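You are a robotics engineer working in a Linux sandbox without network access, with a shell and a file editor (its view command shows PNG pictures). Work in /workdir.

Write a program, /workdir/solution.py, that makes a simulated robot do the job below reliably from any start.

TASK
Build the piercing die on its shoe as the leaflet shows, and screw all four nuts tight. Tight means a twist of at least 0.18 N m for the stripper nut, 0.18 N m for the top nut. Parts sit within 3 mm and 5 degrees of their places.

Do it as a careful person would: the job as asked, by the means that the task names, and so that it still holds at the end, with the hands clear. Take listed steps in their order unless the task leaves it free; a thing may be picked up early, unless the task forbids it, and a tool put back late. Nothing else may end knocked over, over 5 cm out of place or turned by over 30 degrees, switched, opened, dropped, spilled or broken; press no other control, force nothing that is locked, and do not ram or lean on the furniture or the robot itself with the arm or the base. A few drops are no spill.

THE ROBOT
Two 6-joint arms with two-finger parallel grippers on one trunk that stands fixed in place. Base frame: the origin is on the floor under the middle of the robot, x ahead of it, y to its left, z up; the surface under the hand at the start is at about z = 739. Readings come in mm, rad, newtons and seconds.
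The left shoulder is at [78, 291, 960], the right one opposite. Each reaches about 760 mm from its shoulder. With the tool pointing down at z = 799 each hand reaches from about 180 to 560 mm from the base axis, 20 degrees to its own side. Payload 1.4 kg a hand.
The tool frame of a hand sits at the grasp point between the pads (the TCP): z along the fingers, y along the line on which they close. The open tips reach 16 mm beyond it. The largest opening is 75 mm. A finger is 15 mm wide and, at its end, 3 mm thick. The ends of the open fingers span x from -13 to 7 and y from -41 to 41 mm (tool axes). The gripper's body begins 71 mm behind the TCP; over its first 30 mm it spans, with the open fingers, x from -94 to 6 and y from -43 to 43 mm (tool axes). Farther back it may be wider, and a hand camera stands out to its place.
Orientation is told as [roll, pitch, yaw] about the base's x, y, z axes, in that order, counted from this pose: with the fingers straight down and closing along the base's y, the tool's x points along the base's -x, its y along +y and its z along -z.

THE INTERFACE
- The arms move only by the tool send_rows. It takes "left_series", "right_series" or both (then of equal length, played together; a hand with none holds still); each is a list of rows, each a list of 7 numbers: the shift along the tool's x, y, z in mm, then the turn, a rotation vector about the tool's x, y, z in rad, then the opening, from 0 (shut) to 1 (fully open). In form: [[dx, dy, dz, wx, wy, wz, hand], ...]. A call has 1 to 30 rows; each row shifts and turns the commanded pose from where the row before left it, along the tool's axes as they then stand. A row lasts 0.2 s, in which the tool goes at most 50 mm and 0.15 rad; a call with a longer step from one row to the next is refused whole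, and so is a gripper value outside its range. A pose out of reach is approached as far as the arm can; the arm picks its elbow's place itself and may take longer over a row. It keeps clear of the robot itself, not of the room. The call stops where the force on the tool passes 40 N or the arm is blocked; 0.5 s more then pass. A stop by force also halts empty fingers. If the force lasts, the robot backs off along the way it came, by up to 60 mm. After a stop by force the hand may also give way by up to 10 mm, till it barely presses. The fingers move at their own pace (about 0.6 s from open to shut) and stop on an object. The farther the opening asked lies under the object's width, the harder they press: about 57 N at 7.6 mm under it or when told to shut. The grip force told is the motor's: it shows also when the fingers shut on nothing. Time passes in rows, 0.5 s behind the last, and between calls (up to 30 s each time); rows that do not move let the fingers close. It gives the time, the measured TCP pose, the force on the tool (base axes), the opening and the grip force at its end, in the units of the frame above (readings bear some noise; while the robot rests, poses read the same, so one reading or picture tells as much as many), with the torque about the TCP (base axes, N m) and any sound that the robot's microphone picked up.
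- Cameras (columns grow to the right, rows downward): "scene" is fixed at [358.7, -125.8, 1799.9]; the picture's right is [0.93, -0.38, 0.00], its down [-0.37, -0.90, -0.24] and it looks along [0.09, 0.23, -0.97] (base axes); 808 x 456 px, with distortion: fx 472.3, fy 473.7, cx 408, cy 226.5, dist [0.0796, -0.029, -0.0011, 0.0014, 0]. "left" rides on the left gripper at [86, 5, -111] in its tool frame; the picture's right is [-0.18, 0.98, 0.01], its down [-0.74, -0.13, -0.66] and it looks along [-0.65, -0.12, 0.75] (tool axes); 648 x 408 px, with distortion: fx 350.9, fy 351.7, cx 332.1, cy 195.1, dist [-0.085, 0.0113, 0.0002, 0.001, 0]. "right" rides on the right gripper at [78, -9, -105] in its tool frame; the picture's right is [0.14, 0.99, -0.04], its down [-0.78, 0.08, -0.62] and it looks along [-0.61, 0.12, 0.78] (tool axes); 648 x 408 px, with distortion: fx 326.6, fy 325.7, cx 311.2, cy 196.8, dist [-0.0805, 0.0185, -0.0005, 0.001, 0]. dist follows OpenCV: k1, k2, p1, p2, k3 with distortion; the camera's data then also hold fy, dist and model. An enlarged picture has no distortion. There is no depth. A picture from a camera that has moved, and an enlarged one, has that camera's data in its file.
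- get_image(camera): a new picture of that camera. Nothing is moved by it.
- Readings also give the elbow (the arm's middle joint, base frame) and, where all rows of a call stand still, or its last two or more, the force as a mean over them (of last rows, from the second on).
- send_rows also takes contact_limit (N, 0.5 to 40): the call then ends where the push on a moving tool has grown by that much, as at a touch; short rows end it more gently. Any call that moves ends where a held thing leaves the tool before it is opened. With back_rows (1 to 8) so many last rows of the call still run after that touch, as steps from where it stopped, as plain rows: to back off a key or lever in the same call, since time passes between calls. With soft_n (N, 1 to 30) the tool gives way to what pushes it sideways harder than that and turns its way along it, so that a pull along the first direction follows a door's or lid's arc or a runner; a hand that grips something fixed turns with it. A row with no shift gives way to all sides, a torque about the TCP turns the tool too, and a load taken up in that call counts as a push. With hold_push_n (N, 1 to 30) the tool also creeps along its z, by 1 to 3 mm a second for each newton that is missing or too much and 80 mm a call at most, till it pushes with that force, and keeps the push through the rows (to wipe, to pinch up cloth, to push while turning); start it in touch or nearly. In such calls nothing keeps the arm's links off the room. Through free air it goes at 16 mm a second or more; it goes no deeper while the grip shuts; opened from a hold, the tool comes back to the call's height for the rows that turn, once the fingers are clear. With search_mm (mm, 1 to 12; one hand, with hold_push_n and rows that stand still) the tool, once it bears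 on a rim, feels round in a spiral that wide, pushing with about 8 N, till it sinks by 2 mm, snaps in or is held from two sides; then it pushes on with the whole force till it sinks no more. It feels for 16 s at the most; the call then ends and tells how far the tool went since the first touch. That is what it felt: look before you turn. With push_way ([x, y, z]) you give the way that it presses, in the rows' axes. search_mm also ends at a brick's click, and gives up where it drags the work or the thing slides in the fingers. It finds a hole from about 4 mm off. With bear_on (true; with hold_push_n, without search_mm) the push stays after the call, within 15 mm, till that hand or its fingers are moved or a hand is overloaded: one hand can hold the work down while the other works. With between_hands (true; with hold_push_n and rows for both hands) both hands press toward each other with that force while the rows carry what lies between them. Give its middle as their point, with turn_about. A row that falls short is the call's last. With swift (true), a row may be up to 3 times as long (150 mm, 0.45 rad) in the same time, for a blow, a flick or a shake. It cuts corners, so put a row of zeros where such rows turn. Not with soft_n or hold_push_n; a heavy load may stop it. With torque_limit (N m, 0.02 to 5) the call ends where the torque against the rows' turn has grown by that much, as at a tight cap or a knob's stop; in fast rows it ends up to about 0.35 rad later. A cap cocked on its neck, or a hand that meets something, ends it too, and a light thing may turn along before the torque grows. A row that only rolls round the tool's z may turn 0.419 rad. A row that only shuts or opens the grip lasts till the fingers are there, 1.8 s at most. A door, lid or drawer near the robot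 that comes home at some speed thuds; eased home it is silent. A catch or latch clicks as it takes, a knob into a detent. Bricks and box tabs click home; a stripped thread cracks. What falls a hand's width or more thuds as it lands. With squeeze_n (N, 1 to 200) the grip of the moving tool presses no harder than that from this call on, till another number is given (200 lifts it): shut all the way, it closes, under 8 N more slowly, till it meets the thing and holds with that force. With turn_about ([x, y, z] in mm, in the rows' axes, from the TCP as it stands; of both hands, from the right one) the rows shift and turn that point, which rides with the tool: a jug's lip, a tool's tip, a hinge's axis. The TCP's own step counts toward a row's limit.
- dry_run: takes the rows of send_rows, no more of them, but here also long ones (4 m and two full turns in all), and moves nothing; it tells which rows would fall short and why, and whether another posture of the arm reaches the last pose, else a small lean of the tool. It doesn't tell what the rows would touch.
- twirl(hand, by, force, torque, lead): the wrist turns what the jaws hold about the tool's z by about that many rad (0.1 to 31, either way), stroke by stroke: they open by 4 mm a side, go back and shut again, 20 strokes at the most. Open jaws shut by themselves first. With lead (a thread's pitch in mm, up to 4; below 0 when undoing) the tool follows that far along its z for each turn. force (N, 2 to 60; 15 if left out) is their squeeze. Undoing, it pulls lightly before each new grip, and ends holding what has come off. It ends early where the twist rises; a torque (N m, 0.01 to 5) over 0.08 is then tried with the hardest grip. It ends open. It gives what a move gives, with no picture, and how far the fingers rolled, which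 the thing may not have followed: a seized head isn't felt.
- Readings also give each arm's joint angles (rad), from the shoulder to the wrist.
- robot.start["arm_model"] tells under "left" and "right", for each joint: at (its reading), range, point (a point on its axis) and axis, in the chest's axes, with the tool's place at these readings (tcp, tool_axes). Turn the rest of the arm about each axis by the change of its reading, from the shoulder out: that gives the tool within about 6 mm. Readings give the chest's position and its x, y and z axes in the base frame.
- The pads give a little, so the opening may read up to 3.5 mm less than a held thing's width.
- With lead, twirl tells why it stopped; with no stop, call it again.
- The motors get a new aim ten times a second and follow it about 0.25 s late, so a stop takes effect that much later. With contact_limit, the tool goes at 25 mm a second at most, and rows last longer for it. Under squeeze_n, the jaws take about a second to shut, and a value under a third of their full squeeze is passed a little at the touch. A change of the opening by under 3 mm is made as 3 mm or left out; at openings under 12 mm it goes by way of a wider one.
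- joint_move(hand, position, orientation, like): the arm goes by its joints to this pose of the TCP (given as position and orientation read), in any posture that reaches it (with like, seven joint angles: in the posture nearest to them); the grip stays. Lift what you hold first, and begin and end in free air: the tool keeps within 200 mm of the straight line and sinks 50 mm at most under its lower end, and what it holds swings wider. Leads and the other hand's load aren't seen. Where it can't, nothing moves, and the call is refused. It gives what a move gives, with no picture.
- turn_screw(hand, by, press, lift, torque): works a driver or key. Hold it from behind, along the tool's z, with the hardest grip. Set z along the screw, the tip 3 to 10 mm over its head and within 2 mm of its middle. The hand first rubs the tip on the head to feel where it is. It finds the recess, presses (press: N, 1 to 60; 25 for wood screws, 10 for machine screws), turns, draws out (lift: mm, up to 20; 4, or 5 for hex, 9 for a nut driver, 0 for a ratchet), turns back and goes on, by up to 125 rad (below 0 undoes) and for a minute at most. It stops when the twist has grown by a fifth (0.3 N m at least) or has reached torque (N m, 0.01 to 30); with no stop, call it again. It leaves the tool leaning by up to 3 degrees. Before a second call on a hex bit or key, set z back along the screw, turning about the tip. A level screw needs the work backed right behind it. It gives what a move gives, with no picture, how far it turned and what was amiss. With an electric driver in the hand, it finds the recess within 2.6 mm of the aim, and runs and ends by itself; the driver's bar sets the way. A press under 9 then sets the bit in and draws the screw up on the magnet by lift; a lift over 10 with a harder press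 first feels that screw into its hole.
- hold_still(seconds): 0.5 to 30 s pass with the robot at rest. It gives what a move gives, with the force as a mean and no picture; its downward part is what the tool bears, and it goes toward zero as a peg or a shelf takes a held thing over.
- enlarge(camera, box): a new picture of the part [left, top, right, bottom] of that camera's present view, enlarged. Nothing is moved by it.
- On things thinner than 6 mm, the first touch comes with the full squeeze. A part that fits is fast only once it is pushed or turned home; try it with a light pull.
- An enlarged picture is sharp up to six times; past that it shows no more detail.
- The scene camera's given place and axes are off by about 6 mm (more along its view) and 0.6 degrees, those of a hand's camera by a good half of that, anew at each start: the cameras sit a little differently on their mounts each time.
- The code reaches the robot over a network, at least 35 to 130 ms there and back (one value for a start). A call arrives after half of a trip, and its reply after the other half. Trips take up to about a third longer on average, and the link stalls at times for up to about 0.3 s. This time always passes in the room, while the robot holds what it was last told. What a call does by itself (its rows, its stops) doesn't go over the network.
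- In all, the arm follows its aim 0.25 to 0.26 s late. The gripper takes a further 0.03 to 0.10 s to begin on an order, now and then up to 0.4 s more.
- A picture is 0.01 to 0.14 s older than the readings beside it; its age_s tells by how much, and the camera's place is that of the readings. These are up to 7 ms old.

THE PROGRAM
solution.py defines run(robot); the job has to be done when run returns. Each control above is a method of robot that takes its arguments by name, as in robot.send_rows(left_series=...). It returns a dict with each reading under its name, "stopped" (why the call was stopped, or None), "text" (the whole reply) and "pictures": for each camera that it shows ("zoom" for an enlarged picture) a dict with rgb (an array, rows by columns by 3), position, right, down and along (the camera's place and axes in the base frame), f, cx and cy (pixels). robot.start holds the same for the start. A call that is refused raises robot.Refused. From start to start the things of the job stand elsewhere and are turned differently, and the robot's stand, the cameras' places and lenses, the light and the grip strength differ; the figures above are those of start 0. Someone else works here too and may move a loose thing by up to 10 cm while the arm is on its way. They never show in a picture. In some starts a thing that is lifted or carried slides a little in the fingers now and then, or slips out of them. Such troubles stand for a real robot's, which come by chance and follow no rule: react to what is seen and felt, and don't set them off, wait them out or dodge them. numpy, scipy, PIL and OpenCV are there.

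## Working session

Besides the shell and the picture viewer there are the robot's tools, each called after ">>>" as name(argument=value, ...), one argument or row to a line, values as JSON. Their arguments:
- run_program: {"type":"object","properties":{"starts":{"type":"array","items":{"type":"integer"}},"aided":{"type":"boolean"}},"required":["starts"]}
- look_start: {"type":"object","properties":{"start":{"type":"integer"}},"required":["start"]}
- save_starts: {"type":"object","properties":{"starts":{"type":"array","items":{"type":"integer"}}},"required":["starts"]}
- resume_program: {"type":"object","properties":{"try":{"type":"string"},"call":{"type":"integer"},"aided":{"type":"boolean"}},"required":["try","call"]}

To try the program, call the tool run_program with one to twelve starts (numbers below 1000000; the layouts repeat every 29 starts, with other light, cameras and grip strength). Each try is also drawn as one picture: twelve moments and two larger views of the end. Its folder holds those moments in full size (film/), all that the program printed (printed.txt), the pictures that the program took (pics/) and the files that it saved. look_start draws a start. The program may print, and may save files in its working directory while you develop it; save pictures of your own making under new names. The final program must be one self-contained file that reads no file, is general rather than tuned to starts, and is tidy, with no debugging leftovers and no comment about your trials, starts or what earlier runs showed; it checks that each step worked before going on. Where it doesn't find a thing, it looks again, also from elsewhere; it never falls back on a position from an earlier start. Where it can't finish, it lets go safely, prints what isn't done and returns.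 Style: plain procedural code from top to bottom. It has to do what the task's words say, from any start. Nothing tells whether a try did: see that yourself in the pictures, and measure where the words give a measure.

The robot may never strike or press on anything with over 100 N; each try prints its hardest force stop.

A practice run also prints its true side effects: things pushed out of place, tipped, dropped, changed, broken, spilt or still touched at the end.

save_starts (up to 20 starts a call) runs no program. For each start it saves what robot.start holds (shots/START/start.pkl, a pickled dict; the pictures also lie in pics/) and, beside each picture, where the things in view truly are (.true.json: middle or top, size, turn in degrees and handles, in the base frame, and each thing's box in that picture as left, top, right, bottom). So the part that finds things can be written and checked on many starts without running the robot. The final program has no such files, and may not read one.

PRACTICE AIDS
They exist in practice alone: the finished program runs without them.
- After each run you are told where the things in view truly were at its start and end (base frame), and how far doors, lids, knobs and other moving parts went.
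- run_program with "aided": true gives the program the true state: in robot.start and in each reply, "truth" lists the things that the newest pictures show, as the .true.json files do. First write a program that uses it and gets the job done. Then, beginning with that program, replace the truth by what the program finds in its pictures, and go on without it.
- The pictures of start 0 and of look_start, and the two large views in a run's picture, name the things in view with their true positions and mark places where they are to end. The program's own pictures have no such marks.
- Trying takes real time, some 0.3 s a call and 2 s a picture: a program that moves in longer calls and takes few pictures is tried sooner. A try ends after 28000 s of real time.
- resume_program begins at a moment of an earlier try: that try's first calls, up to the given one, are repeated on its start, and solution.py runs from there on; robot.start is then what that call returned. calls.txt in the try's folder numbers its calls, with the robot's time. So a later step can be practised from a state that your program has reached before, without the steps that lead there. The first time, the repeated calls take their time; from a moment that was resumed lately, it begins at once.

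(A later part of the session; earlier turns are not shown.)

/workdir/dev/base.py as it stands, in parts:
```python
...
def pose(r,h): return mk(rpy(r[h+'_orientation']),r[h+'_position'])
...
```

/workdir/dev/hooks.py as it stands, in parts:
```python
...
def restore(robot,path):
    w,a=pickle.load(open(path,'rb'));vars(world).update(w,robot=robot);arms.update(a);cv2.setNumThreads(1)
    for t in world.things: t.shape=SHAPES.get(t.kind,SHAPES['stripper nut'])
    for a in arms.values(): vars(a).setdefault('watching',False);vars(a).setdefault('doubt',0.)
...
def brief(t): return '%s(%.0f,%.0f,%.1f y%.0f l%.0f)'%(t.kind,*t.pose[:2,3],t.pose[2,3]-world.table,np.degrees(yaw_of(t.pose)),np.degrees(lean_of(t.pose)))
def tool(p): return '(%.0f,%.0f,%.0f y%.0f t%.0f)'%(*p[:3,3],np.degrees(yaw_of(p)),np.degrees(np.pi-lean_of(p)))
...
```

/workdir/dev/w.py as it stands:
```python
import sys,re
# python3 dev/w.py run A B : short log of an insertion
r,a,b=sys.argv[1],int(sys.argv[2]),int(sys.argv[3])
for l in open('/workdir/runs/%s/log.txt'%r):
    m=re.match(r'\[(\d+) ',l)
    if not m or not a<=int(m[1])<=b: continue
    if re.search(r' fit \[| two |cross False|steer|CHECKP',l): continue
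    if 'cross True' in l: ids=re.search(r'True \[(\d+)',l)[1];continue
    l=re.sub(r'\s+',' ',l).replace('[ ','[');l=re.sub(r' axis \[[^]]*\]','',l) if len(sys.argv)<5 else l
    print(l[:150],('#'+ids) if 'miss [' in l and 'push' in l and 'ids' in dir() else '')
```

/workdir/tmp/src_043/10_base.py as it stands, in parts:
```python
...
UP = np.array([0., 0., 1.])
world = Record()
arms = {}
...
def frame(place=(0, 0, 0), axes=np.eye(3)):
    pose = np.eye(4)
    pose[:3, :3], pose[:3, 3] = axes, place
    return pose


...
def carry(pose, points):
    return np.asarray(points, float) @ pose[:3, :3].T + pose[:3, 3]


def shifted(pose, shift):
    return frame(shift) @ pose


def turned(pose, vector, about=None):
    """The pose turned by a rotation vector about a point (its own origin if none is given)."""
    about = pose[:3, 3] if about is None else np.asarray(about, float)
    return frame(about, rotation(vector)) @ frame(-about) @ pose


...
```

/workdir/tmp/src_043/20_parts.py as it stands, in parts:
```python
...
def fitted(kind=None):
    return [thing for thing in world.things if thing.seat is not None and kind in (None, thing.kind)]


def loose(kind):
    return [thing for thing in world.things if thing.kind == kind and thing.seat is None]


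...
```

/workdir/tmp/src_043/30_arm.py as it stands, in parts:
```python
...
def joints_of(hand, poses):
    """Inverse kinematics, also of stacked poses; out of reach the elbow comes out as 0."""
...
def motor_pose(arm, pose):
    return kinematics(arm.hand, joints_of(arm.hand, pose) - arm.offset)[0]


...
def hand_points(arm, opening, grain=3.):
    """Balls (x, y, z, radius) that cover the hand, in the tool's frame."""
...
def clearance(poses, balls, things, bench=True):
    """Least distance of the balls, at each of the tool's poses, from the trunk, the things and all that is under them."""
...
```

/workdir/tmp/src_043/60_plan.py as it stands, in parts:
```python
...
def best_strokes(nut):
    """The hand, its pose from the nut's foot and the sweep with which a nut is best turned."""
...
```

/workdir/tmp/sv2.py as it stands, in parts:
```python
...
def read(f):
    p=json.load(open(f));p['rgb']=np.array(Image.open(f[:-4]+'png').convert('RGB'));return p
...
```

```bash
cd /workdir && cat src/30_arm.py; grep -h "robot's body" runs/043_start*/log.txt | cut -c1-420 | head -4; grep -l "robot's body" runs/04*/log.txt
```

```text
# -------------------------------------------------------------------- arms
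# Joints: swing, shoulder, elbow (0 when straight), wrist pitch, wrist sway, wrist roll.
# The readings come from the motors; arm.offset is what the true joints have more than they.

SHOULDERS = {'left': np.array([60., 300., 960.]), 'right': np.array([60., -300., 960.])}
SHOULDER_OFFSET, UPPER_ARM, FOREARM, WRIST_LINK, ELBOW_BEND = 20., 264., 252.3, 73.8, .2399
WRIST_IN_TOOL = np.array([-44., 0., -166.4])
LOWEST = np.array([-2.5, -1.5, .25, -1.52, -1.5, -2.04])
HIGHEST = np.array([2.5, 2.0, 2.75, 1.52, 1.5, 2.04])
JOINT_LAG = np.array([.0012, .0035, .001, .007, .008, .0095])
FULL_OPENING = 75.
TIP = np.array([1., 0., 16.])


def joints_of(hand, poses):
    """Inverse kinematics, also of stacked poses; out of reach the elbow comes out as 0."""
    x, y, z, place = (poses[..., :3, i] for i in range(4))
    wrist = place + WRIST_IN_TOOL[0] * x + WRIST_IN_TOOL[2] * z - SHOULDERS[hand]
    swing = np.arctan2(wrist[..., 1], wrist[..., 0])
    cos, sin = np.cos(swing), np.sin(swing)
    x_side, y_side, z_side = (axis[..., 1] * cos - axis[..., 0] * sin for axis in (x, y, z))
    pitch = np.arctan2(z[..., 0] * cos + z[..., 1] * sin, z[..., 2]) % (2 * np.pi)
    out = np.hypot(wrist[..., 0], wrist[..., 1]) - SHOULDER_OFFSET - WRIST_LINK * np.sin(pitch)
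    high = wrist[..., 2] - WRIST_LINK * np.cos(pitch)
    elbow = np.arccos(np.clip((out ** 2 + high ** 2 - UPPER_ARM ** 2 - FOREARM ** 2) / (2 * UPPER_ARM * FOREARM), -1, 1))
    shoulder = np.arctan2(out, high) - np.arctan2(FOREARM * np.sin(elbow), UPPER_ARM + FOREARM * np.cos(elbow))
    return np.stack([swing, shoulder, elbow, pitch - shoulder - elbow - ELBOW_BEND,
                     np.arcsin(np.clip(z_side, -1, 1)), np.arctan2(-x_side, y_side)], -1)


def kinematics(hand, joints):
    """The tool's pose at these joint angles, and its Jacobian."""
    swing, shoulder, elbow, bend, sway, roll = joints
    ahead, side = np.array([np.cos(swing), np.sin(swing), 0]), np.array([-np.sin(swing), np.cos(swing), 0])
    points = [SHOULDERS[hand], SHOULDERS[hand] + SHOULDER_OFFSET * ahead]
    for link, angle in ((UPPER_ARM, shoulder), (FOREARM, shoulder + elbow), (WRIST_LINK, shoulder + elbow + ELBOW_BEND + bend)):
        along = np.sin(angle) * ahead + np.cos(angle) * UP
        points.append(points[-1] + link * along)
    across = np.cos(angle) * ahead - np.sin(angle) * UP
    z = np.cos(sway) * along + np.sin(sway) * side
    level = np.cos(sway) * side - np.sin(sway) * along
    axes = np.array([np.cos(roll) * across - np.sin(roll) * level, np.cos(roll) * level + np.sin(roll) * across, z]).T
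    pose = frame(points[-1] - axes @ WRIST_IN_TOOL, axes)
    hinges = np.array([UP, side, side, side, -across, -z])
    return pose, np.hstack([np.cross(hinges, pose[:3, 3] - np.array(points + points[-1:])), hinges]).T


def joint_range(arm):
    """The true joint angles within which both they and the readings keep to the limits."""
    return LOWEST + np.maximum(arm.offset, 0), HIGHEST + np.minimum(arm.offset, 0)


def joint_margin(arm, poses):
    """How far the joint nearest to its limit is from it; for the elbow, 150 mm of reach count as 1."""
    joints, (low, high) = joints_of(arm.hand, poses), joint_range(arm)
    return np.minimum(np.minimum(joints - low, high - joints).min(-1), .43 * (joints[..., 2] ** 2 - low[2] ** 2))


def motor_pose(arm, pose):
    return kinematics(arm.hand, joints_of(arm.hand, pose) - arm.offset)[0]


def true_pose(arm, reading):
    return kinematics(arm.hand, joints_of(arm.hand, reading) + arm.offset)[0]


def take_readings(reply):
    for hand, arm in arms.items():
        roll, pitch, yaw = reply[hand + '_orientation']
        axes = rotation([0, 0, yaw]) @ rotation([0, pitch, 0]) @ rotation([roll, 0, 0]) @ np.diag([-1., 1., -1.])
        arm.reading = frame(reply[hand + '_position'], axes)
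        arm.pose = true_pose(arm, arm.reading)
        arm.opening = reply[hand + '_opening']
        arm.force = np.array(reply.get(hand + '_mean force', reply[hand + '_contact_force']))
        arm.torque = np.array(reply[hand + '_ft_torque'])
        if arm.held:
            arm.held.pose = arm.pose @ arm.hold


def row_to(arm, command):
    """The row that takes the robot's commanded pose to this one, in the tenths of a mm that it counts in."""
    step = inverse(arm.command) @ command
    row = np.r_[step[:3, 3].round(1), rotation_vector(step).round(5), arm.grip / FULL_OPENING]
    arm.command = arm.command @ frame(row[:3], rotation(row[3:6]))
    return row.tolist()


def play(arm, poses, rest=1, **limits):
    """Sends a row for each of these true poses, leading each joint by its friction, and then rows of rest."""
    joints = joints_of(arm.hand, arm.reading)
    rows = []
    for pose in poses:
        wanted = joints_of(arm.hand, pose) - arm.offset
        wanted += JOINT_LAG * np.clip((wanted - joints) / .001, -1, 1)
        joints = np.clip(joints, wanted - JOINT_LAG, wanted + JOINT_LAG)
        start = arm.command
        move = difference(start, kinematics(arm.hand, wanted)[0])
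        count = 1 + int(max(length(move[:3]) / 49, length(move[3:]) / .149) / (3 if limits.get('swift') else 1))
        rows += [row_to(arm, stepped(start, move * (i + 1) / count)) for i in range(count)]
        arm.aim = pose
    rows += [row_to(arm, arm.command)] * rest
    for first in range(0, len(rows), 30):
        reply = world.robot.send_rows(**{arm.hand + '_series': rows[first:first + 30]}, **limits)
        take_readings(reply)
        if reply['stopped'] or any('out of reach' in key for key in reply):
            arm.command, arm.aim = arm.reading, arm.pose
            break
    if arm.held and (arm.opening < .5 * arm.width or 'left the tool' in str(reply['stopped'])):
        thing, arm.held = arm.held, None
        raise Missing(thing)
    return reply


def gentle(count):
    """Shares of a way, row by row, with a gentle start and end."""
    speeds = np.minimum(1, .4 * np.minimum(np.arange(count) + 1, count - np.arange(count)))
    return np.cumsum(speeds) / speeds.sum()


def paced(path, step, turn):
    """Poses along a path of poses, at most a step and a turn apart."""
    moves = np.array([difference(a, b) for a, b in zip(path, path[1:])])
    marks = np.r_[0, np.cumsum(np.maximum(length(moves[:, :3]) / step, length(moves[:, 3:]) / turn) + 1e-9)]
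    places = np.interp(gentle(int(np.ceil(marks[-1] + min(marks[-1], 1.5)))) * marks[-1], marks, np.arange(len(path)))
    legs = np.minimum(places.astype(int), len(moves) - 1)
    return [stepped(path[leg], moves[leg] * (place - leg)) for leg, place in zip(legs, places)]


def glide(arm, goal, step=15., rest=1, **limits):
    """Moves the aim in a straight line."""
    return play(arm, paced([arm.aim, goal], step, .13), rest, **limits)


def set_grip(arm, opening, rest=3, **limits):
    arm.grip = float(np.clip(opening, 0, FULL_OPENING))
    play(arm, [], rest, **limits)


def within_reach(arm, pose):
    """The pose, pitched forward and drawn in as far as the joints ask for."""
    ahead = unit((pose[:3, 3] - SHOULDERS[arm.hand]) * [1, 1, 0])
    low, high = joint_range(arm)
    for _ in range(60):
        joints = joints_of(arm.hand, pose)
        if joints[2] > low[2] and joints[3] < high[3]:
            break
        pose = shifted(turned(pose, .015 * np.cross(ahead, UP)), -.5 * ahead)
    return kinematics(arm.hand, np.clip(joints, low, high))[0]


def travel(arm, goal):
    """Moves to a goal over everything that stands on the bench. Where the free hand ends off it, its command has drifted."""
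    goal, arm.watching = within_reach(arm, goal), False
    for _ in range(4):
        play(arm, paced(free_path(arm, goal), 20 if arm.held else 40, .13))
        drift, miss = difference(arm.aim, arm.pose), difference(goal, arm.pose)
        if length(arm.force) < 15:
            arm.command = stepped(arm.command, drift * max(.3, 1 - 5 / (length(drift[:3]) + 120 * length(drift[3:]) + .1)))
        if length(miss[:3]) < 14 and length(miss[3:]) < .1:
            return
        arm.aim = arm.pose
    raise Unfinished('the %s arm is held up on its way' % arm.hand)


def joint_line(arm, ends, step):
    """The poses that the tool passes when all joints turn evenly from one end to the other."""
    first, last = joints_of(arm.hand, np.array(ends))
    return np.array([kinematics(arm.hand, joints)[0] for joints in np.linspace(first, last, 3 + int(abs(last - first).max() / step))])


def free_path(arm, goal):
    """Poses on the way to a goal. A part is carried only as high as the things under it ask for, so that it cannot fall far."""
    ends, balls, things = np.array([within_reach(arm, arm.aim), goal]), body_points(arm), obstacles(arm.held)
    line = joint_line(arm, ends, .04)
    raised = lambda index, height: within_reach(arm, shifted(line[index], (height - line[index, 2, 3]) * UP))
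    away = length(line[:, None, :3, 3] - ends[:, :3, 3]) + 60 * length(line[:, None, :3, 1] - ends[:, :3, 1])
    margins = np.minimum((np.maximum(clearance(ends, balls, things) - 1, 6) + .5 * away).min(1), 20 if arm.held else 28)
    heights, low = np.maximum(line[:, 2, 3], ends[:, 2, 3].min()), np.arange(len(line))
    while len(low) and heights.max() < world.table + 330:
        lack = margins[low] - clearance(np.array([raised(index, heights[index]) for index in low]), balls, things)
        low = low[lack > 0]
        heights[low] += np.maximum(lack[lack > 0], 6)
    marks = np.r_[0, np.cumsum(length(np.diff(line[:, :2, 3], axis=0)))]
    heights = (heights - bool(arm.held) * np.maximum(abs(marks[:, None] - marks) - 15, 0)).max(1)
    up, down = ([raised(index, height) for height in np.arange(line[index, 2, 3], heights[index], 20)] for index in (0, -1))
    return [arm.aim] + up + [raised(*entry) for entry in enumerate(heights)] + down[::-1]


# -------------------------------------------------------------- collisions

# Sections of a finger: z, x of its front edge, thickness; its back is flat.
FINGER = np.array([[16, -4, 3.4], [6, -13, 5.2], [-11, -26, 8.2], [-54, -52, 25.5], [-71, -60, 25.5]])
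FINGER_BACK = 6.5
TRUNK = np.array([slab(380, 940, 0, 790, 832)] + [rod(x, y, 156, 0, 1000) for x, y, _ in SHOULDERS.values()])


def hand_points(arm, opening, grain=3.):
    """Balls (x, y, z, radius) that cover the hand, in the tool's frame."""
    balls = []
    for z in np.r_[np.arange(16, -20, -.8 * grain), np.arange(-20, -70, -2 * grain)]:
        front, thick = (np.interp(-z, -FINGER[:, 0], FINGER[:, i]) for i in (1, 2))
        corners = np.array([(front, 0), (front, thick), (FINGER_BACK, thick), (FINGER_BACK, 0)])
        rim = [point for a, b in zip(corners, corners[1:])
               for point in np.linspace(a, b, 1 + int(length(b - a) / grain / (1.4 if z > -20 else 3)), endpoint=False)]
        balls += [(x, side * (opening / 2 + y), z, 0) for x, y in rim + [corners[-1]] for side in (1, -1)]
    balls += [(x, y, -76, 13) for x in (-80, -55, -30, -5) for y in (-36, -18, 0, 18, 36)]
    balls += [(-44, y, -112, 12) for y in (-90, -70, 70, 90)]
    eye = arm.mount[:3, 3] - 10 * arm.mount[:3, 2]
    balls += [(*eye, 30), (45, 0, -125, 24), (-44, 0, -120, 52), (*WRIST_IN_TOOL, 50)]
    return np.array(balls, float)


def body_points(arm):
    """Balls that cover the hand and what it holds."""
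    balls = hand_points(arm, max(arm.opening, arm.grip), 8)
    if arm.held:
        long, wide, _, _, top = solids_of(arm.held)[0, 2:7]
        faces = [(x, y, z) for x in np.linspace(-long, long, 7) for y in (-wide, 0, wide) for z in (0, top / 2, top)]
        balls = np.vstack([balls, np.c_[carry(arm.hold, faces), np.zeros(len(faces))]])
    return balls


def cover_of(thing):
    """A level pose and solids in its frame that cover a thing."""
    if lean_of(thing.pose) < .2:
        return level(thing.pose), solids_of(thing)
    pose = upright(middle_of(thing), yaw_of(thing.pose))
    long, wide, top = carry(inverse(pose), box_corners(thing)).max(0)
    return pose, np.array([slab(2 * long, 2 * wide, 0, 0, top)])


def beside(points, solid):
    """How far points lie outside a solid's outline."""
    x, y, long, wide, radius = solid[:5]
    past = abs(points[..., :2] - [x, y]) - [long - radius, wide - radius]
    return length(np.maximum(past, 0)) + np.minimum(past.max(-1), 0) - radius


def clearance(poses, balls, things, bench=True):
    """Least distance of the balls, at each of the tool's poses, from the trunk, the things and all that is under them."""
    points = (balls[:, :3] @ poses[:, :3, :3].transpose(0, 2, 1) + poses[:, None, :3, 3]).astype(np.float32)
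    radii = np.broadcast_to(balls[:, 3], points.shape[:2])
    room = points[..., 2] - world.table - radii if bench else np.full(radii.shape, 30.)
    for pose, solids in [(frame(), TRUNK)] + [cover_of(thing) for thing in things]:
        near = points[..., 2] - radii < pose[2, 3] + solids[:, 6].max() + 30
        extent = abs(pose[:2, :2]) @ (abs(solids[:, :2]) + solids[:, 2:4]).max(0)
        for axis in (0, 1):
            near &= abs(points[..., axis] - pose[axis, 3]) - radii < extent[axis] + 30
        if near.any():
            local = carry(inverse(pose), points[near])
            gap = room[near]
            for solid in solids:
                flat, high = beside(local, solid), local[:, 2] - solid[6]
                outside = np.hypot(np.maximum(flat, 0), np.maximum(high, 0))
                gap = np.minimum(gap, outside + np.minimum(np.maximum(flat, high), 0) - radii[near])
            room[near] = gap
    return room.min(1)


def arm_gap(poses):
    """How far apart the two arms are as seen from above, with their tools at these poses (by hand)."""
    discs = []
    for hand, pose in poses.items():
        balls = hand_points(arms[hand], FULL_OPENING, 30)
        forearm = np.linspace(carry(pose, WRIST_IN_TOOL), SHOULDERS[hand], 8)
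        discs.append(np.vstack([np.c_[carry(pose, balls[:, :3])[:, :2], balls[:, 3]], np.c_[forearm[:, :2], np.full(8, 55)]]))
    return (length(discs[0][:, None, :2] - discs[1][:, :2]) - discs[0][:, None, 2] - discs[1][:, 2]).min()
[508 770]   ! send_rows None {'left hand out of reach, approached as far as the arm can': "row 22 (row 22: the arm would meet the robot's body; short by 0.0 mm and 0.087 rad)"}
[515 776]   ! send_rows None {'left hand out of reach, approached as far as the arm can': "row 4 (row 4: the arm would meet the robot's body; short by 0.0 mm and 0.07 rad)"}
[523 790]   ! send_rows None {'left hand out of reach, approached as far as the arm can': "row 22 (row 22: the arm would meet the robot's body; short by 1.0 mm and 0.14 rad)"}
[530 796]   ! send_rows None {'left hand out of reach, approached as far as the arm can': "row 4 (row 4: the arm would meet the robot's body; short by 0.0 mm and 0.07 rad)"}
runs/041_start35/log.txt
runs/042_start68/log.txt
runs/043_start106/log.txt
```

```bash
cd /workdir && python3 dev/w.py 043_start106 640 760 | cut -c1-150 | grep -v "^.* ! send"; python3 dev/w.py 043_start94 1150 1330 | cut -c1-250 | grep -v -E "travel|cand"
```

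```text
[641 915] height 3.41 243 ERR [0.1 -0.1 -0.3] tilt 0  
[645 920] stroke 0.55 60 twist 1.060 F [2.42 -1.39 -0.52]  
[648 921] height 3.36 244 ERR [0.2 -0.2 -0.4] tilt 0  
[652 926] stroke 0.55 60 twist 1.000 F [3.41 -2.07 -1.66]  
[655 928] height 3.33 245 ERR [-0.1 0.3 -0.4] tilt 0  
[658 932] stroke 0.55 60 twist 0.520 F [3.68 -3.48 -0.47]  
[661 934] height 3.18 246 ERR [-0.2 0.4 -0.5] tilt 0  
[665 939] stroke 0.55 60 twist 1.150 F [3.46 -2.45 -1.44]  
[668 941] height 3.29 247 ERR [0.9 -0.7 -0.4] tilt 0  
[672 947] stroke 0.55 60 twist 0.770 F [4.29 -2.68 -2.31]  
[675 948] height 3.45 248 ERR [-0.2 0.4 -0.3] tilt 0  
[680 954] stroke 0.55 60 twist 0.510 F [3.73 -3.54 -1.89]  
[683 956] height 3.02 249 ERR [-0.2 0.4 -0.7] tilt 0  
[687 962] stroke 0.55 60 twist 1.130 F [4.33 -2.9 -1.31]  
[690 963] height 2.75 250 ERR [-0.4 -0.2 -1. ] tilt 0  
[694 969] stroke 0.55 60 twist 1.010 F [5.61 -3.06 -0.57]  
[695 971] tight  
[696 974] travel left (286,156,846 y-100 t15) miss [-0.5 -0.7 -0.8 1. 0.8 -0.5]  
[699 974] height 2.93 254 ERR [0.7 -0.3 -0.8] tilt 0  
[701 974] height 3.05 255 ERR [0.6 -0.3 -0.7] tilt 0  
[701 974] RAISE inspect Unfinished the stripper nut does not go home at inspect 427  
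[701 974] FIT stripper nut -36  
[702 976] travel left (278,173,858 y-80 t25) miss [-0.3 -1.4 1.2 0.7 0.4 -0.1]  
[706 984] travel left (276,167,829 y90 t0) miss [-2.1 -1.6 0. 0.1 0.5 -0.8]  
[712 988] height 2.81 265 ERR [0.1 -0. -0.9] tilt 0  
[716 998] stroke 4.19 30 twist 0.030 F [-0.15 -0.49 -1.37]  
[719 1002] height 2.22 266 ERR [0.1 0.1 -0.5] tilt 0  
[725 1013] stroke 4.19 30 twist 0.070 F [0.98 -1.15 -0.24]  
[728 1018] height 1.96 267 ERR [-0. 0.1 -0.8] tilt 0  
[732 1026] stroke 4.19 30 twist 0.040 F [0.26 -0.57 -0.85]  
[735 1031] height 1.37 268 ERR [0.1 0.1 -0.4] tilt 0  
[739 1040] stroke 4.19 30 twist 0.070 F [0.54 -1. -0.82]  
[742 1045] height 1.1 269 ERR [0.2 0.1 0.4] tilt 0  
[746 1054] stroke 4.19 30 twist 0.050 F [0.02 -0.57 -1.34]  
[749 1058] height -0.01 270 ERR [0.3 0.1 -0.7] tilt 0  
[754 1068] stroke 4.19 30 twist 0.180 F [0.48 -0.62 -1.14]  
[757 1070] height -0.23 271 ERR [0.3 -0.2 0. ] tilt 0  
[760 1075] stroke 0.55 60 twist 0.400 F [0.01 -0.42 -1.05]  
[1151 1635] LOOKOUT (422,-97,991 y100 t43) worker (371,89,876 y73 t2) cpu 0.1  
[1156 1642] miss [-2.1 -3.6 -11.7 -2.4 1.5 -0.5] push 0.0 ERR [-0.1 0.1 -0.3] tilt 1  #734
[1160 1644] miss [-0.3 -0.3 -6.8 -1.2 0.7 -0.2] push 11.07 ERR [0.2 -0. -0.2] tilt 0  #740
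[1160 1644] WORK True 8  
[1160 1644] inserted  
[1165 1655] miss [-0.3 -0.1 -7.6 0.7 -1.6 91.7] push -3.14 ERR [0.4 0.9 0.5] tilt 0  #740
[1166 1657] nut started  
[1176 1669] height 6.22 747 ERR [-0.1 -0.2 -0.8] tilt 0  
[1180 1678] stroke 4.36 30 twist 0.030 F [0.14 -1.04 0.8 ]  
[1183 1683] height 5.77 748 ERR [-0.2 0.2 -0.3] tilt 0  
[1187 1691] stroke 4.36 30 twist 0.060 F [-0.08 -0.39 0.42]  
[1190 1696] height 5.21 749 ERR [-0.2 0.2 -0.8] tilt 0  
[1194 1705] stroke 4.36 30 twist 0.050 F [0.46 -0.62 0.7 ]  
[1197 1710] height 4.8 750 ERR [-0.2 0.2 -0.2] tilt 0  
[1201 1719] stroke 4.36 30 twist 0.090 F [1.57 -1.82 -0.57]  
[1204 1723] height 4.19 751 ERR [-0.3 0.3 -0.8] tilt 0  
[1207 1732] stroke 4.36 30 twist 0.040 F [1.7 -2.36 -0.43]  
[1210 1736] height 3.7 752 ERR [-0.2 0.2 -0.3] tilt 0  
[1213 1744] stroke 4.36 30 twist 0.090 F [0.74 -1.35 -0.12]  
[1216 1749] height 3.11 753 ERR [-0.3 0.2 0.1] tilt 0  
[1220 1758] stroke 4.36 30 twist 0.030 F [0.83 -1.88 0.52]  
[1223 1762] height 2.27 754 ERR [-0.4 0.2 -0.8] tilt 0  
[1227 1771] stroke 4.36 30 twist 0.040 F [1.24 -1.91 0.07]  
[1230 1776] height 1.34 755 ERR [-0.3 0.1 -0.7] tilt 1  
[1235 1782] stroke 4.36 30 twist 0.020 F [8.73 -0.98 2.23]  
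[1238 1784] height 1.29 756 ERR [-0.4 -0.6 -0.7] tilt 0  
[1243 1790] stroke 4.36 30 twist 0.030 F [7.02 -0.81 2.07]  
[1246 1791] height 1.16 757 ERR [-0.4 0.5 -0.9] tilt 0  
[1247 1793] ! send_rows None {'left hand out of reach, approached as far as the arm can': 'row 4 (row 4: joint 6 at its end (1 is at the shoulder); sh 
[1251 1797] stroke 4.36 30 twist 0.070 F [8.69 0.15 3.83]  
[1252 1798] ! send_rows None {'left hand out of reach, approached as far as the arm can': 'row 2 (row 2: joint 6 at its end (1 is at the shoulder); sh 
[1254 1798] height 1.0 758 ERR [-0.3 -0.5 -1. ] tilt 0  
[1255 1800] ! send_rows None {'left hand out of reach, approached as far as the arm can': 'row 2 (row 2: joint 6 at its end (1 is at the shoulder); sh 
[1256 1800] ! send_rows None {'left hand out of reach, approached as far as the arm can': 'row 2 (row 2: joint 6 at its end (1 is at the shoulder); sh 
[1257 1802] ! send_rows None {'left hand out of reach, approached as far as the arm can': 'row 2 (row 2: joint 6 at its end (1 is at the shoulder); sh 
[1259 1804] stroke 4.36 30 twist 0.040 F [7.19 -1.47 -0.26]  
[1263 1808] RAISE height_on_axis Missing top nut at height_on_axis 406  
[1265 1811] TRUTH top nut [([260.0, 81.0, 839.0], 0), ([326.0, 62.0, 838.0], 0)]  
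[1265 1811] SEEK top nut top nut(261,97,90.6 y-45 l0)  
[1268 1815] lying [] 759  
[1270 1822] lying ['top nut(312,63,88.5 y-0 l1)'] 760  
[1272 1835] lying ['top nut(315,59,88.5 y0 l1)', 'top nut(284,13,0.0 y0 l16)', 'top nut(245,76,88.5 y0 l3)'] 761  
[1272 1835] SEEK found top nut(315,59,88.5 y0 l0)  
[1272 1835] FIT top nut 36  
[1275 1840] RAISE fit_part Missing top nut at nut_on_stud 449  
[1276 1840] TRUTH top nut []  
[1276 1840] SEEK top nut top nut(313,66,89.6 y0 l0)  
[1278 1844] lying ['top nut(244,83,94.2 y-0 l0)'] 807  
[1280 1855] lying ['top nut(250,79,94.3 y0 l2)'] 808  
[1280 1855] SEEK found top nut(250,79,94.3 y0 l0)  
[1280 1855] FIT top nut 36  
[1289 1868] height 2.34 818 ERR [-0.3 0.5 0.3] tilt 0  
[1293 1877] stroke 4.19 30 twist 0.060 F [1.27 -1.55 -2.18]  
[1296 1882] height 1.78 819 ERR [0.1 0.1 -0.2] tilt 0  
[1300 1890] stroke 4.19 30 twist 0.030 F [1.17 -1.82 -0.34]  
[1303 1895] height 1.28 820 ERR [0.1 0. 0.3] tilt 0  
[1308 1905] stroke 4.19 30 twist 0.150 F [0.09 -0.93 -0.04]  
[1311 1909] height 0.57 821 ERR [0.1 0. -0.5] tilt 0  
[1314 1917] stroke 4.19 30 twist 0.230 F [0.6 -2.05 -0.64]  
[1317 1919] height 0.31 822 ERR [0.3 0.1 -0.7] tilt 0  
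[1321 1924] stroke 0.55 60 twist 0.480 F [0.21 -0.59 -0.84]  
[1322 1926] tight  
[1326 1929] height 0.43 826 ERR [0.1 0.1 -0.6] tilt 0  
[1326 1929] DONE top nut 36 wall 6594  
[1327 1934] end cpu 175.27 wall 6596.12 MB 258  
```

```bash
cd /workdir && awk -F'[][ ]' '$2>=1165 && $2<=1263' runs/043_start94/log.txt | grep -E "steer|travel|stroke" | cut -c1-150; sed -n 1225,1240p runs/043_start94/calls.txt | cut -c1-200; ls runs/043_start94 | head -30
```

```text
[1169 1664]    travel left (368,91,882 y90 t10) miss [-2.   1.4 -3.   0.4 -0.2 -0.4]
[1174 1669]    steer 3 [ 0.9 -0.4  0.2 -0.   0.1  0.2]
[1177 1670]    steer 1 [ 0.6  0.5  1.4  0.  -0.2  0.1]
[1180 1678]   stroke 4.36 30 twist 0.030 F [ 0.14 -1.04  0.8 ]
[1184 1684]    steer 1 [-0.2 -0.2  0.2 -0.  -0.3  0.1]
[1187 1691]   stroke 4.36 30 twist 0.060 F [-0.08 -0.39  0.42]
[1191 1697]    steer 1 [ 0.2  0.5 -0.5 -0.1 -0.2  0.4]
[1194 1705]   stroke 4.36 30 twist 0.050 F [ 0.46 -0.62  0.7 ]
[1198 1711]    steer 1 [ 0.4 -0.4 -0.7  0.  -0.3  0.3]
[1201 1719]   stroke 4.36 30 twist 0.090 F [ 1.57 -1.82 -0.57]
[1204 1723]    steer 0 [-0.7  1.5  0.2 -0.3 -0.2 -0.1]
[1207 1732]   stroke 4.36 30 twist 0.040 F [ 1.7  -2.36 -0.43]
[1210 1736]    steer 0 [ 1.2  0.8  1.1 -0.2 -0.3 -0.5]
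[1213 1744]   stroke 4.36 30 twist 0.090 F [ 0.74 -1.35 -0.12]
[1217 1750]    steer 1 [ 1.2 -0.8  0.2 -0.1 -0.3  0.4]
[1220 1758]   stroke 4.36 30 twist 0.030 F [ 0.83 -1.88  0.52]
[1224 1764]    steer 1 [ 0.5 -0.4  0.4 -0.3 -0.2  0.3]
[1227 1771]   stroke 4.36 30 twist 0.040 F [ 1.24 -1.91  0.07]
[1233 1780]    steer 3 [ 7.3 -3.8  0.  -0.9 -1.5  0.3]
[1235 1782]   stroke 4.36 30 twist 0.020 F [ 8.73 -0.98  2.23]
[1241 1787]    steer 3 [-0.8 -0.7  0.6 -0.4  0.5  0.2]
[1243 1790]   stroke 4.36 30 twist 0.030 F [ 7.02 -0.81  2.07]
[1249 1795]    steer 3 [ 5.9 -0.7  1.8  0.3 -1.9 -0.1]
[1251 1797]   stroke 4.36 30 twist 0.070 F [8.69 0.15 3.83]
[1257 1802]    steer 3 [29.6  2.3  2.3 -0.5 -1.1  0.5]
[1259 1804]   stroke 4.36 30 twist 0.040 F [ 7.19 -1.47 -0.26]
1225 1764.9 s send_rows
1226 1770.5 s send_rows
1227 1771.4 s send_rows
1228 1776.2 s send_rows
1229 1776.2 s enlarge
1230 1776.3 s enlarge
1231 1778.0 s send_rows
1232 1778.9 s send_rows
1233 1779.9 s send_rows
1234 1781.2 s send_rows
1235 1782.2 s send_rows
1236 1783.6 s send_rows
1237 1783.6 s enlarge
1238 1783.9 s enlarge
1239 1785.5 s send_rows
1240 1786.5 s send_rows
calls.txt
dbg
film
film.png
log.txt
pics
printed.txt
solution.py
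state_10.pkl
state_11.pkl
state_12.pkl
state_13.pkl
state_14.pkl
state_15.pkl
state_16.pkl
state_17.pkl
state_18.pkl
state_2.pkl
state_3.pkl
state_4.pkl
state_5.pkl
state_6.pkl
state_7.pkl
state_8.pkl
state_9.pkl
state_survey.pkl
```

```bash
cd /workdir && python3 dev/sh.py 3 043_start94 c1222 c1223 c1229 c1230 c1238 c1254
```

```text
(no output)
```

View /workdir/tmp/a.png

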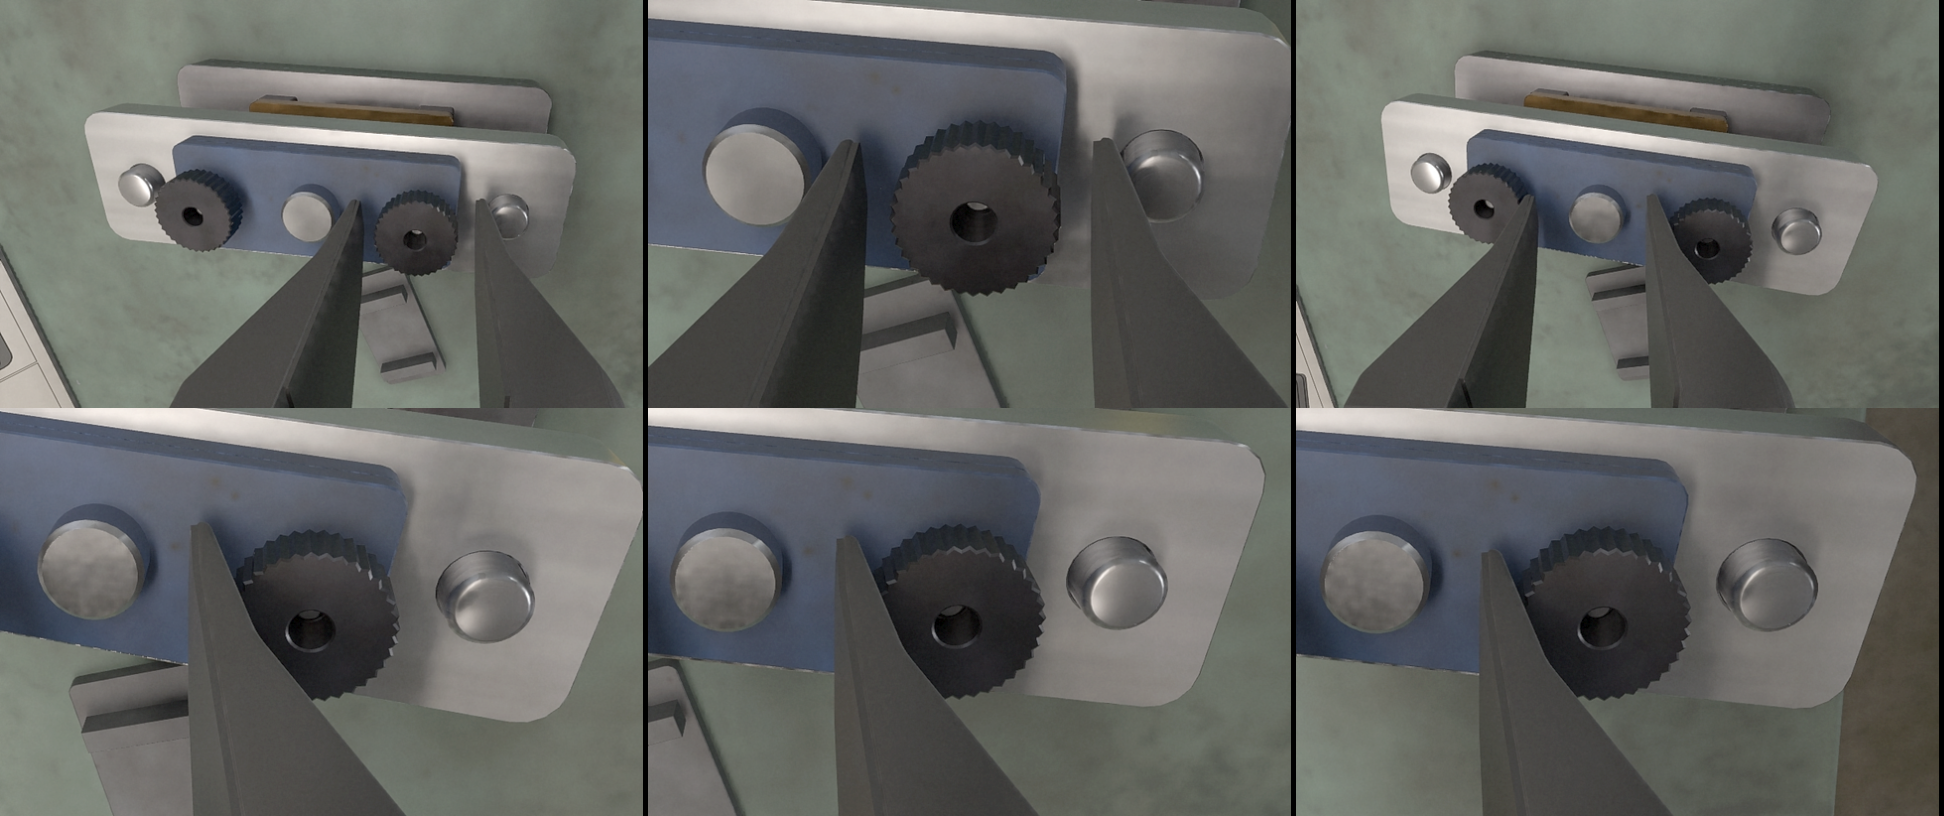

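```bash
cd /workdir && sed -n 40,102p src/10_base.py; cat tmp/sv2.py | head -20; cat > tmp/t5.py <<'EOF'
exec(open('/workdir/tmp/sv2.py').read())
restore(None,'/workdir/runs/043_start106/state_7.pkl')
print([brief(t) for t in fitted()])
arm=arms['left'];print(np.degrees(arm.offset))
nut=loose('stripper nut')[0];base=world.shoe
seat=frame(np.array([-36,0,41])*world.scale);nut.pose=shifted(base.pose@seat,6*UP)
plan=best_strokes(nut);print(plan.arm.hand,plan.sweep)
start=shifted(plan.frame,nut.pose[:3,3])
balls=hand_points(arm,23)
for a in np.arange(0,4.7,.2):
    p=turned(start,-a*UP,nut.pose[:3,3]);m=motor_pose(arm,p)
    out=[]
    for q in (p,m):
        c=np.array([clearance(q[None],b[None],[],False)[0] for b in balls if b[3]>0]);b=balls[balls[:,3]>0][c.argmin()]
        out+=[round(c.min(),1),b,carry(q,b[:3]).round()]
    print(round(a,1),tool(p),tool(m),*out,joints_of('left',m).round(2))
EOF
python3 tmp/t5.py
```

```text
    pose[:3, :3], pose[:3, 3] = axes, place
    return pose


def upright(place, yaw=0.):
    return frame(place, rotation(yaw * UP))


def inverse(pose):
    return np.linalg.inv(pose)


def carry(pose, points):
    return np.asarray(points, float) @ pose[:3, :3].T + pose[:3, 3]


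def shifted(pose, shift):
    return frame(shift) @ pose


def turned(pose, vector, about=None):
    """The pose turned by a rotation vector about a point (its own origin if none is given)."""
    about = pose[:3, 3] if about is None else np.asarray(about, float)
    return frame(about, rotation(vector)) @ frame(-about) @ pose


def difference(start, end):
    """Shift and rotation vector from one pose to another, in the base's axes."""
    return np.r_[end[:3, 3] - start[:3, 3], rotation_vector(end[:3, :3] @ start[:3, :3].T)]


def stepped(pose, step):
    return shifted(turned(pose, step[3:]), step[:3])


def yaw_of(pose):
    return np.arctan2(-pose[0, 1], pose[1, 1])


def level(pose):
    return upright(pose[:3, 3], yaw_of(pose))


def lean_of(pose):
    return np.arccos(np.clip(pose[2, 2], -1, 1))


def wrapped(angle, period=2 * np.pi):
    return (angle + period / 2) % period - period / 2


def length(vectors):
    return np.linalg.norm(vectors, axis=-1)


def unit(vectors):
    return vectors / (length(vectors)[..., None] + 1e-12)


def tool_axes(yaw, tilt):
    """Fingers down, camera behind them as seen along yaw, then tilted to point forward."""
    return rotation(yaw * UP) @ rotation([0, np.pi - tilt, 0])

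SRC='/workdir/src'
exec(open('/workdir/dev/hooks.py').read())
import json,re
D.quiet=1;log=lambda *a:None;D.save=False
def pics_of(d):
    F=sorted((f for f in glob.glob(d+'/pics/*[a-z].json') if 'true' not in f),key=lambda f:int(os.path.basename(f).split('_')[0]))[3:]
    C=[int(l.split()[0]) for l in open(d+'/calls.txt') if l.split()[0].isdigit() and l.split()[3] in('enlarge','get_image')]
    return dict(zip(C,F))
def read(f):
    p=json.load(open(f));p['rgb']=np.array(Image.open(f[:-4]+'png').convert('RGB'));return p
def load(d):
    """survey views of a run"""
    if os.path.exists(d+'/survey.pkl'):
        restore(None,d+'/state_cal.pkl');V=pickle.load(open(d+'/survey.pkl','rb'))['views']
        for v in V: v.hand=min(HANDS,key=lambda h:abs(arms[h].lens-v.lens).sum())
    else:
        restore(None,d+'/state_survey.pkl');V=[]
        last=int(re.findall(r'CHECKPOINT survey call (\d+)',open(d+'/log.txt').read())[0])
        for c,f in pics_of(d).items():
            h=f.split('_')[-1][:-5]
['shoe(291,164,-0.3 y-31 l0)', 'die button(281,170,12.9 y-101 l0)', 'die button(300,158,13.0 y9 l0)', 'stripper nut(320,147,38.2 y109 l1)', 'stripper plate(291,164,30.9 y149 l0)', 'strip guide(262,182,20.4 y149 l0)', 'strip guide(320,147,20.6 y-31 l0)']
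[-1.05  0.14 -0.99 -1.34 -1.55  1.51]
left 4.537856055185257
0.0 (261,185,804 y100 t10) (251,195,799 y100 t8) 25.6 [-80.  36. -76.  13.] [210. 269. 865.] 21.3 [-80.  36. -76.  13.] [202. 277. 864.] [-0.21  0.01  2.43  0.43 -0.13  1.95]
0.2 (262,185,804 y89 t10) (251,195,800 y88 t8) 30.0 [-80. -36. -76.  13.] [300. 276. 865.] 24.7 [ -44.   90. -112.   12.] [166. 257. 907.] [-0.19  0.07  2.36  0.47 -0.14  1.73]
0.4 (262,185,804 y77 t10) (252,195,800 y77 t9) 30.0 [-80. -36. -76.  13.] [318. 266. 865.] 30.0 [-80. -36. -76.  13.] [310. 274. 862.] [-0.18  0.13  2.29  0.52 -0.15  1.52]
0.6 (263,185,804 y66 t10) (253,195,801 y65 t9) 30.0 [-80. -36. -76.  13.] [334. 254. 865.] 30.0 [-80. -36. -76.  13.] [326. 262. 862.] [-0.19  0.19  2.22  0.57 -0.14  1.33]
0.8 (263,184,804 y54 t10) (253,196,802 y54 t10) 30.0 [-80. -36. -76.  13.] [346. 238. 865.] 30.0 [-80. -36. -76.  13.] [339. 246. 862.] [-0.21  0.24  2.16  0.61 -0.13  1.14]
1.0 (264,184,804 y43 t10) (254,196,802 y42 t10) 30.0 [-80. -36. -76.  13.] [356. 220. 865.] 30.0 [-80. -36. -76.  13.] [348. 229. 862.] [-0.24  0.28  2.09  0.66 -0.12  0.97]
1.2 (264,184,804 y31 t10) (255,196,803 y31 t11) 30.0 [-80. -36. -76.  13.] [361. 200. 865.] 30.0 [-80. -36. -76.  13.] [354. 210. 862.] [-0.27  0.33  2.03  0.7  -0.1   0.8 ]
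1.4 (264,183,804 y20 t10) (256,196,803 y19 t11) 30.0 [-80. -36. -76.  13.] [363. 180. 865.] 30.0 [-80. -36. -76.  13.] [356. 190. 862.] [-0.31  0.36  1.98  0.74 -0.08  0.64]
1.6 (264,182,804 y8 t10) (257,196,804 y8 t11) 30.0 [-80. -36. -76.  13.] [361. 160. 865.] 30.0 [-80. -36. -76.  13.] [354. 170. 862.] [-0.35  0.39  1.94  0.76 -0.06  0.48]
1.8 (264,182,804 y-3 t10) (257,196,804 y-4 t12) 30.0 [-80. -36. -76.  13.] [354. 141. 865.] 30.0 [-80. -36. -76.  13.] [348. 151. 862.] [-0.4   0.41  1.9   0.79 -0.03  0.33]
2.0 (264,181,804 y-15 t10) (258,195,805 y-15 t12) 30.0 [-80. -36. -76.  13.] [344. 123. 865.] 30.0 [-80. -36. -76.  13.] [339. 134. 862.] [-0.44  0.43  1.88  0.8  -0.01  0.18]
2.2 (264,181,804 y-26 t10) (259,195,805 y-27 t12) 30.0 [-80. -36. -76.  13.] [331. 108. 865.] 30.0 [-80. -36. -76.  13.] [326. 119. 862.] [-0.49  0.43  1.87  0.81  0.02  0.03]
2.4 (264,180,804 y-38 t10) (259,195,805 y-38 t12) 30.0 [-80. -36. -76.  13.] [315.  96. 865.] 30.0 [-80. -36. -76.  13.] [310. 108. 862.] [-0.54  0.43  1.87  0.81  0.04 -0.12]
2.6 (263,180,804 y-49 t10) (259,195,806 y-50 t13) 30.0 [-80. -36. -76.  13.] [297.  87. 865.] 30.0 [-80. -36. -76.  13.] [293.  99. 862.] [-0.59  0.42  1.89  0.8   0.07 -0.27]
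2.8 (263,180,804 y-60 t10) (259,195,806 y-61 t13) 30.0 [-80. -36. -76.  13.] [277.  82. 865.] 30.0 [-80. -36. -76.  13.] [273.  94. 862.] [-0.64  0.41  1.91  0.78  0.09 -0.42]
3.0 (263,179,804 y-72 t10) (260,194,806 y-73 t13) 30.0 [-80. -36. -76.  13.] [257.  81. 865.] 30.0 [-80. -36. -76.  13.] [254.  93. 862.] [-0.68  0.38  1.95  0.76  0.12 -0.57]
3.2 (262,179,804 y-83 t10) (259,194,806 y-84 t13) 30.0 [-80. -36. -76.  13.] [237.  84. 865.] 30.0 [-80. -36. -76.  13.] [234.  96. 863.] [-0.72  0.35  1.99  0.73  0.14 -0.73]
3.4 (261,179,804 y-95 t10) (259,194,806 y-95 t13) 30.0 [-80. -36. -76.  13.] [218.  91. 865.] 27.1 [-80. -36. -76.  13.] [215. 103. 863.] [-0.76  0.32  2.05  0.69  0.16 -0.9 ]
3.6 (261,179,804 y-106 t10) (259,194,805 y-107 t12) 21.8 [-80. -36. -76.  13.] [201. 101. 865.] 19.4 [-80. -36. -76.  13.] [198. 114. 863.] [-0.79  0.27  2.11  0.65  0.18 -1.06]
3.8 (260,180,804 y-118 t10) (259,194,805 y-118 t12) 20.2 [-80. -36. -76.  13.] [186. 115. 865.] 18.5 [-80. -36. -76.  13.] [184. 128. 864.] [-0.82  0.22  2.17  0.6   0.19 -1.24]
4.0 (260,180,804 y-129 t10) (258,195,804 y-130 t12) 20.2 [-80. -36. -76.  13.] [174. 131. 865.] 18.1 [-80. -18. -76.  13.] [186. 132. 863.] [-0.83  0.17  2.24  0.56  0.2  -1.43]
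4.2 (260,180,804 y-141 t10) (257,195,804 y-141 t12) 20.2 [-80. -36. -76.  13.] [166. 150. 865.] 17.5 [-80.   0. -76.  13.] [186. 134. 862.] [-0.84  0.11  2.31  0.51  0.2  -1.63]
4.4 (259,181,804 y-152 t10) (257,195,803 y-152 t11) 20.2 [-80. -36. -76.  13.] [161. 170. 865.] 15.9 [-80.  36. -76.  13.] [192. 118. 861.] [-0.83  0.05  2.38  0.46  0.2  -1.84]
4.6 (259,181,804 y-164 t10) (256,196,802 y-164 t11) 20.2 [-80. -36. -76.  13.] [161. 190. 865.] 15.7 [-80.  36. -76.  13.] [178. 133. 861.] [-0.8  -0.01  2.45  0.42  0.18 -2.07]
```

```bash
cd /workdir && awk -F'[][ ]' '$2>=500 && $2<=575' runs/043_start106/log.txt | grep -E "steer|travel|stroke|!" | sed 's/left hand out of reach, approached as far as the arm can//' | cut -c1-200; grep -B6 -A4 "robot's body" runs/041_start35/log.txt | grep -v fit | sed 's/hand out of reach, approached as far as the arm can//' | cut -c1-220 | head -20; ls runs/043_start106/film; python3 dev/sh.py 2 043_start106 f5 f6 2>&1 | tail -1
```

```text
[500 759]    travel left (258,185,831 y100 t10) miss [-2.3 -0.5 -0.2  0.1  0.6 -0.1]
[503 762]    steer 1 [0.7 0.4 0.4 0.1 0.1 0.1]
[506 764]    steer 1 [ 0.1 -0.4 -0.4 -0.3 -0.3  0. ]
[508 770]   ! send_rows None {'': "row 22 (row 22: the arm would meet the robot's body; short by 0.0 mm and 0.087 rad)"}
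[509 771]   stroke 4.54 30 twist 0.200 F [ 1.47 -2.33  2.11]
[513 774]    steer 1 [ 0.2  0.6  0.3  0.1 -0.1  0.1]
[515 776]   ! send_rows None {'': "row 4 (row 4: the arm would meet the robot's body; short by 0.0 mm and 0.07 rad)"}
[516 777]   stroke 0.55 60 twist 0.060 F [ 2.38 -0.74 -3.15]
[521 784]    steer 2 [-1.2  1.  -0.8  0.   0.5  0.8]
[523 790]   ! send_rows None {'': "row 22 (row 22: the arm would meet the robot's body; short by 1.0 mm and 0.14 rad)"}
[524 791]   stroke 4.54 30 twist 1.170 F [ 2.92 -2.08  0.18]
[528 794]    steer 1 [ 0.4  0.8 -0.6  0.4  0.2  0.3]
[530 796]   ! send_rows None {'': "row 4 (row 4: the arm would meet the robot's body; short by 0.0 mm and 0.07 rad)"}
[531 797]   stroke 0.55 60 twist 0.880 F [ 2.06 -2.57 -1.09]
[535 800]    steer 1 [ 1.1 -0.5  1.3 -0.2 -0.6  0.1]
[537 802]   ! send_rows None {'': "row 4 (row 4: the arm would meet the robot's body; short by 0.0 mm and 0.07 rad)"}
[538 803]   stroke 0.55 60 twist 0.030 F [ 3.64 -0.99  0.38]
[543 810]    steer 2 [ 0.4 -0.2  1.  -0.1  0.3  0.4]
[545 817]   ! send_rows None {'': "row 22 (row 22: the arm would meet the robot's body; short by 0.0 mm and 0.14 rad)"}
[546 818]   stroke 4.54 30 twist 0.910 F [ 1.48 -0.69  0.71]
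[550 820]    steer 1 [ 0.6  0.2  0.4  0.1 -0.3  0.2]
[552 823]   ! send_rows None {'': "row 4 (row 4: the arm would meet the robot's body; short by 0.0 mm and 0.07 rad)"}
[553 824]   stroke 0.55 60 twist 1.190 F [ 3.57 -1.89 -0.53]
[557 826]    steer 1 [ 0.5  0.3  0.9  0.1 -0.5  0.1]
[559 829]   ! send_rows None {'': "row 4 (row 4: the arm would meet the robot's body; short by 0.0 mm and 0.052 rad)"}
[560 830]   stroke 0.55 60 twist 0.030 F [ 2.63 -1.13  0.15]
[565 836]    steer 2 [-0.9 -0.8 -0.1  0.   0.5  0.2]
[567 843]   ! send_rows None {'': "row 22 (row 22: the arm would meet the robot's body; short by 0.0 mm and 0.122 rad)"}
[568 844]   stroke 4.54 30 twist 1.120 F [ 2.03 -2.21  0.46]
[572 846]    steer 1 [ 1.4  0.2  0.3 -0.  -0.5  0.4]
[574 849]   ! send_rows None {'': "row 5 (row 5: the arm would meet the robot's body; short by 0.0 mm and 0.07 rad)"}
[575 850]   stroke 0.55 60 twist 1.140 F [ 4.05 -2.33 -0.71]
[993 1380] GRIP top nut(241,171,0.0 y0 l0) right cost 4.74 take (244,169,753 y150 t25) give (448,-31,846 y107 t25)
[994 1385]    travel left (270,430,962 y29 t9) miss [-1.8 -1.   0.1 -0.  -0.2  0.2]
[996 1393]    travel right (244,169,791 y150 t25) miss [-0.8  0.3  2.  -0.1  0.1 -0.8]
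[998 1394]   ! send_rows None {'right ': "row 3 (row 3: the arm would meet the robot's body; short by 4.0 mm and 0.0 rad)"}
[999 1395]   ! send_rows None {'right ': "row 1 (row 1: the arm would meet the robot's body; short by 7.0 mm and 0.017 rad)"}
[1000 1395]   ! send_rows None {'right ': "row 1 (row 1: the arm would meet the robot's body; short by 7.0 mm and 0.017 rad)"}
[1000 1395]    steer 3 [-1.1 -0.9  7.3  0.3 -0.1  0.5]
[1002 1396]   ! send_rows None {'right ': "row 1 (row 1: the arm would meet the robot's body; short by 7.0 mm and 0.017 rad)"}
[1003 1397]   ! send_rows None {'right ': "row 1 (row 1: the arm would meet the robot's body; short by 9.0 mm and 0.017 rad)"}
[1004 1398]   ! send_rows None {'right ': "row 1 (row 1: the arm would meet the robot's body; short by 9.0 mm and 0.017 rad)"}
[1004 1398]    steer 3 [-0.7  0.1 19.8  0.3 -0.1  0.5]
[1006 1399]   ! send_rows None {'right ': "row 1 (row 1: the arm would meet the robot's body; short by 7.0 mm and 0.017 rad)"}
[1007 1399]   ! send_rows None {'right ': "row 1 (row 1: the arm would meet the robot's body; short by 9.0 mm and 0.017 rad)"}
[1008 1400]   ! send_rows None {'right ': "row 1 (row 1: the arm would meet the robot's body; short by 9.0 mm and 0.017 rad)"}
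[1009 1401]   ! send_rows None {'right ': "row 1 (row 1: the arm would meet the robot's body; short by 9.0 mm and 0.017 rad)"}
[1010 1402]   ! send_rows None {'right ': "row 1 (row 1: the arm would meet the robot's body; short by 9.0 mm and 0.017 rad)"}
[1011 1402]   ! send_rows None {'right ': "row 1 (row 1: the arm would meet the robot's body; short by 9.0 mm and 0.017 rad)"}
[1012 1403]   ! send_rows None {'right ': "row 1 (row 1: the arm would meet the robot's body; short by 9.0 mm and 0.017 rad)"}
[1013 1404]   ! send_rows None {'right ': "row 1 (row 1: the arm would meet the robot's body; short by 9.0 mm and 0.017 rad)"}
[1013 1404]    steer 8 [-0.6 -0.1 19.9  0.3 -0.1  0.5]
00_0s.png
01_45s.png
02_97s.png
03_169s.png
04_274s.png
05_425s.png
06_694s.png
07_855s.png
08_1058s.png
09_1307s.png
10_1606s.png
11_1943s.png
```

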